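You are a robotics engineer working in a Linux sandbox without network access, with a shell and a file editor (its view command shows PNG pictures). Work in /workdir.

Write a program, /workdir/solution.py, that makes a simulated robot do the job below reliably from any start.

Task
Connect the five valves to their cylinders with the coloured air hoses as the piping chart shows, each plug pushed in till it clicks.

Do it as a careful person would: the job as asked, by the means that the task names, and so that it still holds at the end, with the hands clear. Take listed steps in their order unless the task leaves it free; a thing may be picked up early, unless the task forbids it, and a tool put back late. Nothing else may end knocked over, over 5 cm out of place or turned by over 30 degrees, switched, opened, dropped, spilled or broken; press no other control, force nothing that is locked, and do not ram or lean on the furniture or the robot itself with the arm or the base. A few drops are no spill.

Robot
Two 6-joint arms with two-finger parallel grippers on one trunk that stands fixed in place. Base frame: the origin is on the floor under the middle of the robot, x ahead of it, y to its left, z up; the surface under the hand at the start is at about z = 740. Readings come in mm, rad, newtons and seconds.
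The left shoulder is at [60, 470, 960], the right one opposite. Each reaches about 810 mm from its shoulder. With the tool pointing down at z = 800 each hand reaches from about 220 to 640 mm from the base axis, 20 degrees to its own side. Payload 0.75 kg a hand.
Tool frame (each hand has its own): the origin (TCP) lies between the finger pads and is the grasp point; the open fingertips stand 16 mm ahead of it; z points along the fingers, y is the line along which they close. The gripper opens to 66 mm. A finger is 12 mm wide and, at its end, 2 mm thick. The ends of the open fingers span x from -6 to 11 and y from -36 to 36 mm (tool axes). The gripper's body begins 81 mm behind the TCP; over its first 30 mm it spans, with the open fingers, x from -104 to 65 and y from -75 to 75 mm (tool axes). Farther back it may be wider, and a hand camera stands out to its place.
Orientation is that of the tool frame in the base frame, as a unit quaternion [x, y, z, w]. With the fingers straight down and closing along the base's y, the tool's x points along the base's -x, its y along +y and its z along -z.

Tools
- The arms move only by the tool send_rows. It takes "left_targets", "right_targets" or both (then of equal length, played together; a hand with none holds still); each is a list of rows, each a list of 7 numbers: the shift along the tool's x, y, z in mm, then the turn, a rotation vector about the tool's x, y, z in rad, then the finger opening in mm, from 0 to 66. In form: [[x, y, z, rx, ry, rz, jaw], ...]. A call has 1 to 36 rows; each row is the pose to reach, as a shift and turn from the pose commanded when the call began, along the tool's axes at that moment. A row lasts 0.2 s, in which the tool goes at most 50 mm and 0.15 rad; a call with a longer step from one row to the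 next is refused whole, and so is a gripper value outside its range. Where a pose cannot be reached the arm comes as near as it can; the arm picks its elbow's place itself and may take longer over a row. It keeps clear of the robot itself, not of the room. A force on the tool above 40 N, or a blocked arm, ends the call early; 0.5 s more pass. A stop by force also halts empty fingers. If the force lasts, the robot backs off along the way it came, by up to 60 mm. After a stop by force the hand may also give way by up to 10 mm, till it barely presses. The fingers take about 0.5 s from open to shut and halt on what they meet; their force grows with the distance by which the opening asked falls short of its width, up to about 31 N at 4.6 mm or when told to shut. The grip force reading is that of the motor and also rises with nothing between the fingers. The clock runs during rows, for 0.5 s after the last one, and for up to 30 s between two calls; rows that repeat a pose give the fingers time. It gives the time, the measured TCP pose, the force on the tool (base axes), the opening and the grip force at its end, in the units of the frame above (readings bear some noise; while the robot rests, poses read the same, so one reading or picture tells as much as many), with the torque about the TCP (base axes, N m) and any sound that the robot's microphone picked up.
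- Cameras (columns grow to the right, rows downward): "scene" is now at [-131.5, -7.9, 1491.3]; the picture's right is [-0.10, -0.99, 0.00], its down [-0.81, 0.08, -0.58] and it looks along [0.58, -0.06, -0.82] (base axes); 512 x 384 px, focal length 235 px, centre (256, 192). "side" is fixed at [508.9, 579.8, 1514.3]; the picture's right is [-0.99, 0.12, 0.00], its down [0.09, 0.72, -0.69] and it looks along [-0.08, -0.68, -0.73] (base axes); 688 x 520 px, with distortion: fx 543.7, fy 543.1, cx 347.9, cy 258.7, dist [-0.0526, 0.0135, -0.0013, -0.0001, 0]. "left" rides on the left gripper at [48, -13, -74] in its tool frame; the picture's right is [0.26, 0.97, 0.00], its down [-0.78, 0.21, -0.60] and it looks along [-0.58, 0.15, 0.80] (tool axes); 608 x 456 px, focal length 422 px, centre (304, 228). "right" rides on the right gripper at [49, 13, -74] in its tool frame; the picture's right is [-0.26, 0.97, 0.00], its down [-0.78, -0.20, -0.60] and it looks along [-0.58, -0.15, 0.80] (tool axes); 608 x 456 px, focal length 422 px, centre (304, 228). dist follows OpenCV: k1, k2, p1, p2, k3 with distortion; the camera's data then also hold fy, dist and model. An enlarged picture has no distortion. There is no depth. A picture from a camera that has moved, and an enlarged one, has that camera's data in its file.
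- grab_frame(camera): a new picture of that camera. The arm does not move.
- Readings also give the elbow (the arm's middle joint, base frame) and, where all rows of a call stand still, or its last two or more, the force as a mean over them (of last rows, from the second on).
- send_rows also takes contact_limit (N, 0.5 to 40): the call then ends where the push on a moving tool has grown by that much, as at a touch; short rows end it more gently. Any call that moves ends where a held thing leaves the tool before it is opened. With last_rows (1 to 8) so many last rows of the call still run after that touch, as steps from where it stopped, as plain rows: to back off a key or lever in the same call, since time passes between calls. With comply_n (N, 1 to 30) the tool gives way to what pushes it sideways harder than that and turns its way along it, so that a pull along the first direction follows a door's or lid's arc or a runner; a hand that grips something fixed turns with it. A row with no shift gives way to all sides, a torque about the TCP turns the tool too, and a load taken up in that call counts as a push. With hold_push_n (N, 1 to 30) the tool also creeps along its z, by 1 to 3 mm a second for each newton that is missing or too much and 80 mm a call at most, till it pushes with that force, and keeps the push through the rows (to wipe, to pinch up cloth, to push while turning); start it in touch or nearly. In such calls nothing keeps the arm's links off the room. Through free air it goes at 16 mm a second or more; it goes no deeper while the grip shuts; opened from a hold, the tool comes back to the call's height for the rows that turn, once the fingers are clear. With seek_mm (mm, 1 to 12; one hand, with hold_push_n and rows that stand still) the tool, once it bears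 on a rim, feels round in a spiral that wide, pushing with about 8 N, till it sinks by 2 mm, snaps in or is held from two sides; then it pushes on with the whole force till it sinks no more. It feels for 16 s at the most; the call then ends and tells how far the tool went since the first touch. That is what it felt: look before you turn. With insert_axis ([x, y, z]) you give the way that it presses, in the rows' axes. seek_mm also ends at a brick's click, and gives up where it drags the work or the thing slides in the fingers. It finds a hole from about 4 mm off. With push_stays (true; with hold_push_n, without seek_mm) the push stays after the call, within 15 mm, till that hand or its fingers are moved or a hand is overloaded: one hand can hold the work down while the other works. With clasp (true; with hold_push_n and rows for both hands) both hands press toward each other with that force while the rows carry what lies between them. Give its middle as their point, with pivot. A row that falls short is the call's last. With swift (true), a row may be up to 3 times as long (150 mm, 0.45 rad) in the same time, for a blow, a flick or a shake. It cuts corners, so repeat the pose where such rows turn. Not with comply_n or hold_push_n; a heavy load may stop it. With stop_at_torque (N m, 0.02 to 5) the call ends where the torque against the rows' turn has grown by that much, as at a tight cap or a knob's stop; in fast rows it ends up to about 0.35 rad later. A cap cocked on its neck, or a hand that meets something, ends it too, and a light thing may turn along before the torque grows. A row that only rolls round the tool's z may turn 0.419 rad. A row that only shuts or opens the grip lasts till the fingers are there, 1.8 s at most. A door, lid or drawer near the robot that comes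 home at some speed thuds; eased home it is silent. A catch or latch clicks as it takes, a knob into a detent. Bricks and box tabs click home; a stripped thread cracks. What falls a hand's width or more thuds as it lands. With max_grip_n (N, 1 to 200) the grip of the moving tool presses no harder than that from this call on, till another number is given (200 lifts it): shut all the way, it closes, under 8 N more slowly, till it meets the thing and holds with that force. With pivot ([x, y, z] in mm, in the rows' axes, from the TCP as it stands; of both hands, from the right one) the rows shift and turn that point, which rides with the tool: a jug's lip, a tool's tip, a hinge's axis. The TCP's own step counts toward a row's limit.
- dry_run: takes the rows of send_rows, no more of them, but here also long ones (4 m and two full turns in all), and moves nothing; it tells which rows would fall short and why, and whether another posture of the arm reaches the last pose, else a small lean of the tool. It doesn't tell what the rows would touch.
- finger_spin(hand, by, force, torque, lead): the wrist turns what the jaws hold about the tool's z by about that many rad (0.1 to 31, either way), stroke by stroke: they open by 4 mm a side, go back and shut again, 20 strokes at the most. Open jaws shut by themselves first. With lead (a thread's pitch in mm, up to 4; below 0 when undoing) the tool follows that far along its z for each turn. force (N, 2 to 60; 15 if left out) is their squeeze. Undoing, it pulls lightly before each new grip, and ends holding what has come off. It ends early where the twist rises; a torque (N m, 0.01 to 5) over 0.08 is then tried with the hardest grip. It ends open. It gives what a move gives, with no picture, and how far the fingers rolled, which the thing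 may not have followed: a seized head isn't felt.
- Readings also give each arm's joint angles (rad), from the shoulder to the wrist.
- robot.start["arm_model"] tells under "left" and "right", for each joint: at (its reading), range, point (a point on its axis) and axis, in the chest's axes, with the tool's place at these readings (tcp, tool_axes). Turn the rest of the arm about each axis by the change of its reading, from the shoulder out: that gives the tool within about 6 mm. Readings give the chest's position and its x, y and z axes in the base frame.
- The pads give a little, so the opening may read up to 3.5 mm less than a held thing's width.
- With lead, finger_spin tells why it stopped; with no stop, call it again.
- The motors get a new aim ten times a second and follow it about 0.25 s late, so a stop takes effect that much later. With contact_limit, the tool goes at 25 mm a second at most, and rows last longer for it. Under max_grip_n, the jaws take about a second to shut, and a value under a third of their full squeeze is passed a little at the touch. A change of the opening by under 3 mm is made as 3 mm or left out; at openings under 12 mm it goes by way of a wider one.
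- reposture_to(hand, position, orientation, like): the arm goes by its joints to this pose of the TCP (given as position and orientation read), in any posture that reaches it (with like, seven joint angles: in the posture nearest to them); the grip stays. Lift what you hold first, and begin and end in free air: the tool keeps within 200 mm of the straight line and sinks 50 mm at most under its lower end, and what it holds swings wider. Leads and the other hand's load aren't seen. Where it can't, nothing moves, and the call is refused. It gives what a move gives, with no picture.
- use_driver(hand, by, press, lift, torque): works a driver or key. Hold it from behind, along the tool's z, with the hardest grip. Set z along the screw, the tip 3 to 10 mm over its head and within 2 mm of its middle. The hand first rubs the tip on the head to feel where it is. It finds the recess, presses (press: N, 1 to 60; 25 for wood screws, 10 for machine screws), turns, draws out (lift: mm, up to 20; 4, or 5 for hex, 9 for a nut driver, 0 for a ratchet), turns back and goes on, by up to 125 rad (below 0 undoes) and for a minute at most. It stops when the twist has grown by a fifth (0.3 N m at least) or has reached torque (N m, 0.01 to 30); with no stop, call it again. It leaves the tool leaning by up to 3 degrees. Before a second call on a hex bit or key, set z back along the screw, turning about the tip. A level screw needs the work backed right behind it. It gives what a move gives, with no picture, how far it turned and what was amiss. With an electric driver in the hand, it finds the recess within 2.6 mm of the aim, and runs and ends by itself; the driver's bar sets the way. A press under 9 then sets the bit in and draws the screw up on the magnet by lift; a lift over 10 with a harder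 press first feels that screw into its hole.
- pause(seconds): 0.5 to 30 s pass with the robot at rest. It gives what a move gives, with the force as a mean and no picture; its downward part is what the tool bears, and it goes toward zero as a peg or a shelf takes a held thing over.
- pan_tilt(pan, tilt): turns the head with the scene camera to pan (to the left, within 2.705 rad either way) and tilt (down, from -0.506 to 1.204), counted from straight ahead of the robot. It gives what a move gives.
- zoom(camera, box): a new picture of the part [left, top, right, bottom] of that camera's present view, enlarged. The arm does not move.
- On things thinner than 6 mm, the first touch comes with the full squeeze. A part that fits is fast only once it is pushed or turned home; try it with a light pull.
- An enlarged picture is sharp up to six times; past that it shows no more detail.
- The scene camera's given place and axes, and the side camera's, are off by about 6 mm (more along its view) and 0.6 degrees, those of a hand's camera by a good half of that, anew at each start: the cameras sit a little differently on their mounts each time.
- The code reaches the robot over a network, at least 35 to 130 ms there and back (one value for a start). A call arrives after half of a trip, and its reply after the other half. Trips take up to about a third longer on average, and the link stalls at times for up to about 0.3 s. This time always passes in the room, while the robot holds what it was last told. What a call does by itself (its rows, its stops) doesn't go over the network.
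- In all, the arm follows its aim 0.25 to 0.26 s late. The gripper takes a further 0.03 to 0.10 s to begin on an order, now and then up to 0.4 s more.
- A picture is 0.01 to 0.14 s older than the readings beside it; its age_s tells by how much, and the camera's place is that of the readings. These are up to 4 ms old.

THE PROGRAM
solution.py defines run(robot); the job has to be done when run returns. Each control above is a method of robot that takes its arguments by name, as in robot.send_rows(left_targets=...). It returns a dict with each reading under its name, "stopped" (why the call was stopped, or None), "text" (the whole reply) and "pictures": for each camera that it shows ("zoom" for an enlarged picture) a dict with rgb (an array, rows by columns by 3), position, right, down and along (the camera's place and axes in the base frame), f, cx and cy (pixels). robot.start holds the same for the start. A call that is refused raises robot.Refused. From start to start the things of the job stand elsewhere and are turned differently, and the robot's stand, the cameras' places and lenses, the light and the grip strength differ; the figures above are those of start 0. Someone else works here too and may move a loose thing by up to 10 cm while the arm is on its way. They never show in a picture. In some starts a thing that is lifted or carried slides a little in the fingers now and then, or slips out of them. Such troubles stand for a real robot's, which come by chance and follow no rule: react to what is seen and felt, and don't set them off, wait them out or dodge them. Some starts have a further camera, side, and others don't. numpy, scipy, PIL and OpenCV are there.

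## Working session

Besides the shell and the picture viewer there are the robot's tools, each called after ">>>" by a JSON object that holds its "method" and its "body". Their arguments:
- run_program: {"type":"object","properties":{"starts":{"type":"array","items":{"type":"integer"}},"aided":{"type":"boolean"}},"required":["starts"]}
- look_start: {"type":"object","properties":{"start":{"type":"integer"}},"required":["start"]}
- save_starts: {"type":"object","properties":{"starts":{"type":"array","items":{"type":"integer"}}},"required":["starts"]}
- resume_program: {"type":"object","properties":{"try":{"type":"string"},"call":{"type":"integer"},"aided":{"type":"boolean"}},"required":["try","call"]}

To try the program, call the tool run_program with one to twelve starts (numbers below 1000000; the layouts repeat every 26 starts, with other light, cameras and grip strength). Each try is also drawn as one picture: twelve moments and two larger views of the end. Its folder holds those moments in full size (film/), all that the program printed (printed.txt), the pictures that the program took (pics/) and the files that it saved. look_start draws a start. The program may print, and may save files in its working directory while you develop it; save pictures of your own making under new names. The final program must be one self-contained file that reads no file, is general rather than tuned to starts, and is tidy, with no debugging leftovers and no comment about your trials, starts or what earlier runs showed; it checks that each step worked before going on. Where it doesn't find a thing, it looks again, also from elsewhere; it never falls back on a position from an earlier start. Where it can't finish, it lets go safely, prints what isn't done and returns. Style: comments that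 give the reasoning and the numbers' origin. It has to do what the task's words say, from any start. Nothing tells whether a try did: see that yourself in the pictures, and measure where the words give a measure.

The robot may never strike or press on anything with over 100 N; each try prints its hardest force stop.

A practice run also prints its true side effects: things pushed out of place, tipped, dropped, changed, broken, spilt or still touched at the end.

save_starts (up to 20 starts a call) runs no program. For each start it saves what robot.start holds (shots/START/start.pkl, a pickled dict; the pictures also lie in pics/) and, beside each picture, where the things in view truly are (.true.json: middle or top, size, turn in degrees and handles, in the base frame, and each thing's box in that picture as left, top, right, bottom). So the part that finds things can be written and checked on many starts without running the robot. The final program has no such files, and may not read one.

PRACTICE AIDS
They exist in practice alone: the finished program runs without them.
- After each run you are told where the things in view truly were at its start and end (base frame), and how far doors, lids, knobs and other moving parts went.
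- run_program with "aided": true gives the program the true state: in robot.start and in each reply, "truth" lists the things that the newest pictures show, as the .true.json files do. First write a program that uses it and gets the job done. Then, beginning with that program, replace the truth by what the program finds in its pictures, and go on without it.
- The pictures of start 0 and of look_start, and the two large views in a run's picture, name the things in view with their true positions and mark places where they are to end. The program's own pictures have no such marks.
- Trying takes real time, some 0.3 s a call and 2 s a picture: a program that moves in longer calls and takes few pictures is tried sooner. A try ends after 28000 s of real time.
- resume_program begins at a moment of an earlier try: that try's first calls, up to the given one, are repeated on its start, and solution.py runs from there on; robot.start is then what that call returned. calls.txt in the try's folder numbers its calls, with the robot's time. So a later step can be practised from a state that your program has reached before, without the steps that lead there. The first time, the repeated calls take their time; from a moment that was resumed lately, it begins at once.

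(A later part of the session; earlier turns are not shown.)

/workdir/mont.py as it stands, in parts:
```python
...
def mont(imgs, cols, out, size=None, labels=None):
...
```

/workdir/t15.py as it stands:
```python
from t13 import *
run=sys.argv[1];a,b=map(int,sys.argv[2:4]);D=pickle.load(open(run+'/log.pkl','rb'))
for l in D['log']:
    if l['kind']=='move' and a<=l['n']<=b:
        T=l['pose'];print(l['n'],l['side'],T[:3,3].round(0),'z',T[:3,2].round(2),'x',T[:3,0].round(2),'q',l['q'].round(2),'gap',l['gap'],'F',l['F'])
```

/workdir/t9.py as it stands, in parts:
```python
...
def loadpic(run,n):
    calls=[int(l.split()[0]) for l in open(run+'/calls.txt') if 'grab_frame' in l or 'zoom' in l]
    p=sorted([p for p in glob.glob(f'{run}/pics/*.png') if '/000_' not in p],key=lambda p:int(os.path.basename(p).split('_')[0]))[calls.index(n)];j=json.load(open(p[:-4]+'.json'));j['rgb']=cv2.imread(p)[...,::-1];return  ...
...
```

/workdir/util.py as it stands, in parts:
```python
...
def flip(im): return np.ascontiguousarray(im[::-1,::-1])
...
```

```bash
cd /workdir && awk -F'[][ ]' '$2>=338 && $2<=410' runs/025_start10/dev.txt | cut -c1-190 | head -90
```

```text
[338 507s] TAKE right green LANE 4 [-169.8 -418.4  -31.3] yaw -77 pitch 0.0 lean 40 roll 0   crowd 0.00 cost -154
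[340 515s]     search share 0.81 x [-1.7  2.  -0. ] [-7.2 -0.4 -0.4]
[340 515s]  spot [-168.2 -416.3  -31.3] yaw -77 pitch 0.4 moved [ 1.6  2.1 -0. ]
[342 517s]     search share 0.83 x [-0.7  0.4  0.4] [-6.9  0.2  0.2]
[342 517s]  spot [-168.  -415.6  -31. ] yaw -77 pitch 0.3 moved [0.2 0.8 0.4]
[348 524s]  took gap 14.1 held [4.3 0.  9. ] lean 40.8 skew 0.0
[348 524s] PLUG green LANE 4 0.0 far None
[349 524s]     search share 0.77 x [ 0.3 -0.   0.8] [0.5 0.  0.2]
[349 524s]  felt held [ 3.5 -0.1  8.6] lean 40.8 skew 0.2 share 0.77
[350 531s]   carried [ -86.2 -233.     3.1] err [-1.7 -3.1  1.1] F [-3.4 -2.7  4.7]
[351 531s]   align tip [-63.8  -3.    3. ] dir 0.4 -0.0 held [3.4 0.1 8.5] lean 40.6 skew 0.1 share 0.62 rack True fix [0.2 0.3 0.4] [ 0.  -0.1  0. ]
[352 532s]      tip [-43.7  -3.1  -0.1] dir -0.7 0.1 f  F [-3.9 -2.2  2.9] lag [  5  -6 -12  10  -3 -19]
[353 534s]      tip [-34.7   1.6  -0.2] dir -0.5 0.2 f  F [-5.4 -3.2  2.3] lag [-4 -7 -9  2 -6 -4]
[354 534s]      tip [-25.2   0.8   1. ] dir -0.5 0.2 f  F [-4.9 -2.9  2.1] lag [ -4  -3 -10  -5  -4   4]
[355 536s]      tip [-18.5   0.5  -1. ] dir -0.5 0.2 f  F [-5.4 -3.2  3.1] lag [ -5  -6 -10   0  -5  -3]
[356 536s]     search share 0.91 x [ 0.1 -0.   0.2] [-2.5 -3.9  0. ]
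[356 536s]   align tip [-18.3   0.2   0.9] dir -0.6 4.1 held [ 3.5 -0.1  8.8] lean 36.6 skew 0.0 share 0.91 rack True fix [0.1 0.3 0.3] [ 0.  -0.1 -0. ]
[357 537s]      tip [-11.7  -0.1   1.1] dir -0.6 4.1 f  F [-5.8 -2.7  3.4] lag [ -4  -3 -10  -8  -5   6]
[358 538s]      tip [-7.6  1.2  0.4] dir -0.6 4.1 f  F [-4.4 -4.   2.9] lag [ -6  -3  -9 -11  -5   7]
[359 538s]   align tip [-7.7  1.   0.2] dir -0.6 4.1 held [ 3.5 -0.   8.8] lean 36.7 skew 0.0 share 0.88 rack True fix [0.1 0.5 0.5] [ 0.1 -0.1 -0. ]
[360 540s]      tip [-3.8 -0.2 -0.6] dir -0.5 4.1 f  F [-5.3 -3.5  3.9] lag [ -5  -5 -10  -6  -5   5]
[361 540s]      tip [-1.7  0.1 -0.2] dir -0.5 4.1 f  F [-5.  -3.2  3.3] lag [ -5  -4 -11  -1  -5  -1]
[362 542s]      tip [ 0.4  0.3 -1. ] dir -0.6 4.1 f  F [-6.2 -4.2  4.8] lag [ -7  -6 -12   4  -7  -8]
[362 542s]   touch [ 0.4  0.3 -1. ]
[363 544s]      tip [ 0.7  0.3 -5.6] dir 0.3 -0.4 f 2.0 F [-7.2 -1.8  2.7] lag [-11 -15 -12  -5  -1   3]
[364 546s]      tip [ 1.2  0.6 -5.5] dir 0.1 -0.3 f 5.0 F [-16.1  -5.    9.4] lag [-21  -5 -17 -36  -3  26]
[364 546s]   push False f 5.0 depth 1.2 lag0 -21
[365 547s]      tip [ 1.1  0.7 -5.3] dir 0.0 -0.3 f  F [-1.2 -0.7  0.2] lag [ -2 -17  -4 -11  -4   9]
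[366 548s]      tip [-3.3  0.4 -6.5] dir -0.1 -0.5 f  F [ 6.8  4.4 -6.7] lag [ -1 -30   3 -13  -3  11]
[367 549s]      tip [-13.1   0.5  -6.3] dir -0.1 -0.4 f  F [ 7.4  3.5 -6.6] lag [  1 -26   1  -6   3   4]
[368 551s]      tip [-62.4  -1.    0. ] dir -0.0 0.1 f  F [ 5.8  4.1 -5.9] lag [  1 -29  -2  15   0 -18]
[369 551s]     search share 0.88 x [-0.  -0.1  1.6] [-4.  -8.1 -0.1]
[369 551s]   align tip [-62.8  -0.8   5.1] dir -0.1 8.2 held [ 3.2 -0.1  8.5] lean 28.6 skew -0.1 share 0.88 rack True fix [0.3 0.2 0.2] [ 0.  -0.1 -0. ]
[370 554s]      tip [-46.1   3.1   4.1] dir 0.4 0.1 f  F [-5.1 -4.3  1.8] lag [ -8   4 -11 -15  -9  16]
[371 555s]      tip [-33.7  -1.7   0.3] dir 0.3 0.0 f  F [-5.6 -4.   2.8] lag [  2  -7 -12  -2  -5   2]
[372 556s]      tip [-24.3   0.7   0.6] dir 0.4 0.1 f  F [-5.6 -4.2  2. ] lag [  3  -8 -11  -4   1   4]
[373 557s]      tip [-17.5  -1.1   0.4] dir 0.4 0.1 f  F [-5.8 -4.2  2.5] lag [  5  -8 -11  -5   2   7]
[374 557s]   align tip [-17.6  -1.2  -0.1] dir 0.4 0.2 held [ 3.2 -0.1  8.5] lean 28.4 skew -0.0 share 0.87 rack True fix [0.3 0.3 0.7] [-0.  -0.1  0. ]
[375 558s]      tip [-11.9   0.9  -0.1] dir 0.4 0.3 f  F [-5.2 -3.9  2.1] lag [  3 -10  -9  -3   3   3]
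[376 559s]      tip [-8.1  0.6  0.6] dir 0.5 0.3 f  F [-6.1 -3.9  1.8] lag [  1  -9 -10  -2   2   1]
[377 559s]   align tip [-8.2  0.5  0.5] dir 0.6 0.4 held [ 3.2 -0.1  8.5] lean 28.4 skew 0.0 share 0.80 rack True fix [0.4 0.4 0.8] [ 0.  -0.1 -0.1]
[378 561s]      tip [-3.7 -0.7  0.1] dir 0.6 0.3 f  F [-6.  -3.7  2.3] lag [  2 -10 -10  -3   2   4]
[379 562s]      tip [-1.5  0.   0.7] dir 0.6 0.3 f  F [-5.7 -3.5  2.8] lag [ 1 -9 -9 -7  1  5]
[380 563s]      tip [ 1.2 -0.1  0.4] dir 0.8 0.3 f  F [-6.4 -3.   1.2] lag [  1 -11  -6 -10  -2  14]
[380 563s]   touch [ 1.2 -0.1  0.4]
[381 564s]      tip [1.4 0.  0.2] dir 0.5 0.1 f 2.0 F [-8.3 -3.6 -0.3] lag [ -7  -9 -17   2   1   1]
[382 565s]      tip [2.8 0.5 0.1] dir 0.3 0.3 f 5.0 F [-7.4 -0.1  1.7] lag [-16 -14 -17  -4  -2  -6]
[383 566s]      tip [ 3.   0.5 -0. ] dir 0.5 0.3 f 5.0 F [-9.7 -2.2  1.6] lag [-18 -12 -22   1   0  -8]
[384 568s]      tip [ 4.2  0.4 -0. ] dir 0.9 0.3 f 8.0 F [-13.2  -3.4  -0.1] lag [-25 -15 -23 -10  -2   3]
[385 569s]      tip [6.7 0.7 0.1] dir 0.9 0.4 f 8.0 F [-9.1 -1.7 -0.3] lag [-24 -18 -19  -8  -1   1]
[386 570s]      tip [ 6.8  0.7 -0.2] dir 0.3 0.3 f 8.0 F [-24.3  -6.8   0.4] lag [-28 -14 -26  -6  -3 -15]
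[387 571s]      tip [6.7 0.6 0. ] dir -0.3 0.2 f 11.0 F [-29.8  -7.3   0.8] lag [-40 -17 -27 -12 -14 -28]
[388 572s] STOPPED stopped in row 2 (right hand): the force on the tool passed its limit at 40 N (the readings are from after the stop); the commanded pose is now the measured one
[389 574s]      tip [6.3 0.4 0. ] dir -0.9 0.2 f 14.0 F [-2.2 -1.3  1.3] lag [  0 -17  -7  -1  -1   3]
[390 575s]      tip [ 2.9  0.4 -0.1] dir -0.4 0.4 f  F [ 6.   3.7 -1.9] lag [  4 -27  -3   2   4   5]
[391 576s]      tip [-8.1 -1.  -3.8] dir -0.1 -0.3 f  F [ 6.5  3.8 -5. ] lag [  6 -33   2 -27  -5  32]
[392 577s]      tip [-61.8  -0.5   1.6] dir 0.2 0.3 f  F [ 5.9  4.  -5. ] lag [  3 -25  -6  24   4 -22]
[393 577s]     search share 0.80 x [ 0.1 -0.1 -0. ] [-4.2 -0.1  0.2]
[393 577s]   align tip [-61.6  -0.5   2. ] dir 0.3 0.3 held [ 3.2 -0.1  8.5] lean 28.4 skew 0.1 share 0.80 rack True fix [0.2 0.3 0.4] [-0.  -0.1 -0. ]
[394 579s]      tip [-46.7   2.3   1.3] dir 0.3 -0.0 f  F [-4.6 -4.6  1.9] lag [ -6  -1 -15  -4   5   3]
[395 580s]      tip [-33.7  -0.6   0.4] dir 0.3 0.0 f  F [-5.7 -4.1  1.9] lag [  0  -6 -12   0   3   0]
[396 581s]      tip [-25.7   0.1  -0.3] dir 0.3 0.0 f  F [-4.6 -4.5  1.8] lag [ -2  -7 -14   2   3  -4]
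[397 582s]      tip [-18.    1.   -0.3] dir 0.3 0.1 f  F [-5.6 -3.7  3. ] lag [ -4  -9 -13   4   5  -9]
[398 582s]   align tip [-18.    0.8  -0.7] dir 0.3 0.0 held [ 3.2 -0.1  8.5] lean 28.3 skew 0.1 share 0.88 rack True fix [0.2 0.5 0.8] [ 0.  -0.2 -0.1]
[399 583s]      tip [-10.7  -0.8   0. ] dir 0.4 0.0 f  F [-5.5 -2.9  3.3] lag [ -1 -11  -9   0   4  -1]
[400 584s]      tip [-8.3  0.7 -0.3] dir 0.4 0.0 f  F [-5.9 -3.9  2.8] lag [ -4 -12  -9   4   3  -7]
[401 584s]   align tip [-8.3  0.7 -0.2] dir 0.4 0.0 held [ 3.2 -0.1  8.5] lean 28.3 skew 0.1 share 0.85 rack True fix [0.2 0.6 0.8] [-0.  -0.2 -0. ]
[402 586s]      tip [-4.4 -0.8 -0. ] dir 0.4 -0.0 f  F [-5.2 -3.8  0.9] lag [ -4 -12 -12   5   4  -8]
[403 586s]      tip [-1.9 -0.2  0.8] dir 0.4 0.0 f  F [-5.4 -3.7  2.4] lag [ -5 -10 -13   6   3 -10]
[404 588s]      tip [ 0.9 -0.3  0.9] dir 0.3 -0.0 f  F [-7.3 -3.7  3.4] lag [ -5  -9 -13   3   2 -10]
[404 588s]   touch [ 0.9 -0.3  0.9]
[405 589s]      tip [2.3 0.2 0.1] dir 0.4 -0.0 f 2.0 F [-6.6 -2.6  1.2] lag [-11 -13 -15   0   5  -4]
[406 590s]      tip [3.5 0.4 0.1] dir 0.3 0.1 f 2.0 F [-11.1  -4.5   4. ] lag [-11 -11 -17   3   5  -9]
[407 591s]      tip [3.7 0.4 0.1] dir 0.3 0.1 f 2.0 F [-9.7 -3.9  3. ] lag [-12  -9 -22   8   7 -15]
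[408 592s]      tip [4.2 0.2 0.2] dir 0.5 -0.1 f 5.0 F [-12.   -3.8   1.1] lag [-21 -12 -22 -10   0   0]
[409 594s]      tip [5.8 0.3 0.3] dir 1.1 0.2 f 8.0 F [-9.1 -1.5 -1.1] lag [-29 -15 -26  -5   0   0]
[410 595s]      tip [6.6 0.4 0. ] dir 0.7 0.3 f 8.0 F [-20.4  -6.   -0.8] lag [-31 -15 -29   1   1 -15]
```

```bash
cd /workdir && awk -F'[][ ]' '$2>=490' runs/025_start3/dev.txt | cut -c1-260; python3 t15.py runs/025_start3 496 520 | cut -c1-150; awk -F'[][ ]' '$2>=262 && $2<=291' runs/025_start4/dev.txt | cut -c1-200
```

```text
[490 753s] TAKE right yellow VALVE C [-147.7 -202.3  -31.3] yaw -106 pitch 0.0 lean 20 roll 0   crowd 0.10 cost 49
[492 763s]     search share 0.79 x [-1.8  2.2  0.9] [19.  -0.5 -1.2]
[492 763s]  spot [-145.1 -201.2  -30.4] yaw -107 pitch 0.5 moved [2.6 1.1 0.9]
[494 765s]     search share 0.95 x [-0.   0.1 -0.2] [21.   0.4 -0. ]
[494 765s]  spot [-144.9 -201.2  -30.6] yaw -108 pitch 0.1 moved [ 0.1 -0.  -0.2]
[500 772s]  took gap 13.2 held [4.1 0.  7.8] lean 21.0 skew 0.0
[500 772s] LAY [-141.  -322.3  -31.3] yaw -106 pitch 0.0
[501 774s]   carried [-135.5 -306.6    3. ] err [ 4.9 14.5  3.6] F [ 6.2 10.5  1.8]
[505 784s] STOPPED stopped in row 5 (right hand): the force on the tool passed its limit at 44 N (the readings are from after the stop); the commanded pose is now the measured one
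[506 785s] STOPPED stopped in row 4 (right hand): the force on the tool passed its limit at 45 N (the readings are from after the stop); the commanded pose is now the measured one
[507 786s] STOPPED stopped (right hand): the force on the tool passed its limit at 44 N (the readings are from after the stop); the commanded pose is now the measured one
[510 786s] TAKE right yellow VALVE C [-135.6 -311.6  -31.3] yaw -109 pitch 0.0 lean 40 roll 0   crowd 0.00 cost -16
[511 793s] STOPPED stopped in row 14 (right hand): the force on the tool passed its limit at 57 N (the readings are from after the stop); the commanded pose is now the measured one
[511 793s] PRINT Setback with the yellow hose for VALVE C: stopped in row 14 (right hand): the force on the tool passed its limit at 57 N (the readings are from after the stop); the commanded pose is now the measured one
496 right [-144. -197.  -15.] z [-0.11 -0.34 -0.94] x [ 0.28  0.89 -0.35] q [ 0.66  0.66  1.7  -0.29  1.1   2.63] gap 27.6 F [-2.4, -1.3, 4.2]
497 right [-144. -196.  -19.] z [-0.12 -0.34 -0.93] x [ 0.28  0.89 -0.36] q [ 0.66  0.67  1.69 -0.29  1.1   2.63] gap 27.6 F [-5.9, -3.6, 2.6]
498 right [-142. -195.  -22.] z [-0.12 -0.34 -0.93] x [ 0.28  0.89 -0.36] q [ 0.66  0.68  1.68 -0.29  1.1   2.63] gap 27.4 F [-7.3, -5.9, 4.3]
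499 right [-142. -195.  -22.] z [-0.12 -0.34 -0.93] x [ 0.29  0.89 -0.36] q [ 0.66  0.68  1.67 -0.29  1.1   2.64] gap 13.2 F [-5.6, -4.5, 4.9]
500 right [-144. -196.   20.] z [-0.13 -0.35 -0.93] x [ 0.28  0.89 -0.37] q [ 0.66  0.59  1.67 -0.28  1.2   2.61] gap 13.2 F [1.1, 0.5, -5.5]
501 right [-134. -300.   12.] z [-0.06 -0.31 -0.95] x [ 0.25  0.91 -0.31] q [ 0.43  0.46  1.94 -0.38  0.95  2.44] gap 13.2 F [6.2, 10.5, 1.8]
502 right [-133. -303.  -15.] z [-0.06 -0.32 -0.95] x [ 0.25  0.91 -0.32] q [ 0.43  0.53  1.95 -0.42  0.88  2.48] gap 13.2 F [11.4, 15.1, 4.0]
503 right [-134. -303.  -16.] z [-0.06 -0.31 -0.95] x [ 0.26  0.91 -0.32] q [ 0.43  0.53  1.95 -0.42  0.88  2.49] gap 19.2 F [11.5, 17.0, 3.6]
504 right [-139. -300.   27.] z [-0.05 -0.3  -0.95] x [ 0.27  0.91 -0.3 ] q [ 0.43  0.4   1.97 -0.38  0.96  2.46] gap 19.6 F [21.9, 19.7, -7.5]
512 right [ -67. -316.   57.] z [-0.32 -0.07 -0.95] x [ 0.73  0.62 -0.29] q [ 0.21  0.61  1.47 -0.07  1.39  2.64] gap 39.6 F [-0.4, 0.3, 5.8]
513 right [ -67. -316.   57.] z [-0.31 -0.08 -0.95] x [ 0.73  0.62 -0.29] q [ 0.21  0.61  1.47 -0.08  1.39  2.64] gap 26.8 F [0.5, 1.0, 4.5]
514 right [ -75. -317.   97.] z [-0.31 -0.08 -0.95] x [ 0.73  0.62 -0.29] q [ 0.21  0.52  1.48 -0.08  1.46  2.63] gap 26.8 F [10.7, 1.4, -3.4]
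515 right [-210. -347.  222.] z [ 0.15  0.08 -0.99] x [-0.98 -0.11 -0.16] q [ 0.15 -0.38  2.16  0.    1.19 -0.03] gap 26.8 F [6.4, 2.4, 1.9]
[262 437s] TAKE left yellow VALVE C [-105.4 -143.3  -31.3] yaw -80 pitch 0.0 lean 40 roll 12   crowd 0.00 cost 110
[264 446s]     search share 0.94 x [1.2 2.3 0.8] [-22.9  -0.7   0.5]
[264 446s]  spot [-102.9 -144.1  -30.5] yaw -80 pitch 0.7 moved [ 2.5 -0.8  0.8]
[266 448s]     search share 0.91 x [-0.7 -0.9  0.3] [-22.3   0.1   0.1]
[266 448s]  spot [-103.9 -143.6  -30.1] yaw -80 pitch 0.6 moved [-1.   0.5  0.3]
[272 456s]  took gap 13.7 held [ 5.8  0.  11.9] lean 40.0 skew -0.0
[272 456s] PLUG yellow VALVE C 0.0 far [-185.   335.   -31.3]
[273 456s]     search share 0.88 x [ 0.6 -0.  -0. ] [-32.3  -0.2  -0.4]
[273 456s]  felt held [ 5.4  0.  12.4] lean 39.8 skew -0.4 share 0.88
[274 463s]   carried [-147.1   39.   456.5] err [-0.9  1.8  5.7] F [-7.3  8.7 -9.2]
[275 467s]   carried [-165.   211.3  444.3] err [ 3.2 -3.9 -6.2] F [ 6.5 -5.   5.7]
[277 472s]   carried [-169.   215.1  375.6] err [-1.   0.2 -0.2] F [ 6.6 -3.3  4.1]
[278 476s]   carried [-130.     5.9  231.3] err [-0.6  1.   2.5] F [-5.7  8.9 -3.9]
[279 480s]   carried [-79.4 -34.8 117.7] err [0.5 0.1 1. ] F [-6.3 12.4  0.1]
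[280 484s]   carried [-83.5  -1.    3.8] err [ 1.  -1.   1.7] F [-0.4  1.3  4.2]
[281 484s]     search share 0.36 x [-1.5 -0.4  0.1] [ 9.  -3.1  0.1]
[281 484s] PRINT Setback with the yellow hose for VALVE C: the plug does not show in the fingers
[283 487s] LAY [-120.     0.   -31.3] yaw -35 pitch 0.0
[284 490s]   carried [-121.    -4.6    3.1] err [-1.  -4.9  6.5] F [-0.8  0.3  3.1]
[291 499s] TAKE left yellow VALVE C [-101.5  -13.5  -31.3] yaw -35 pitch 0.0 lean 40 roll 0   crowd 0.00 cost 164
```

```bash
cd /workdir && cat > t27.py <<'EOF'
from t9 import *
ims=[]
for a in sys.argv[1:]:
    run,n=a.split(':');v,side=loadpic('runs/'+run,int(n));im=(255*(v.rgb[...,::-1]/255)**.7).astype('uint8');ims.append(flip(im) if side in('left','right') else im)
mont(ims,3,'v/a.png')
EOF
python3 t27.py 025_start4:281 025_start4:273 025_start10:351 025_start10:356 025_start3:492 025_start3:494; ls runs/025_start3/film | head -20
```

```text
00_0s.png
01_24s.png
02_66s.png
03_91s.png
04_137s.png
05_179s.png
06_259s.png
07_326s.png
08_456s.png
09_571s.png
10_753s.png
11_803s.png
```

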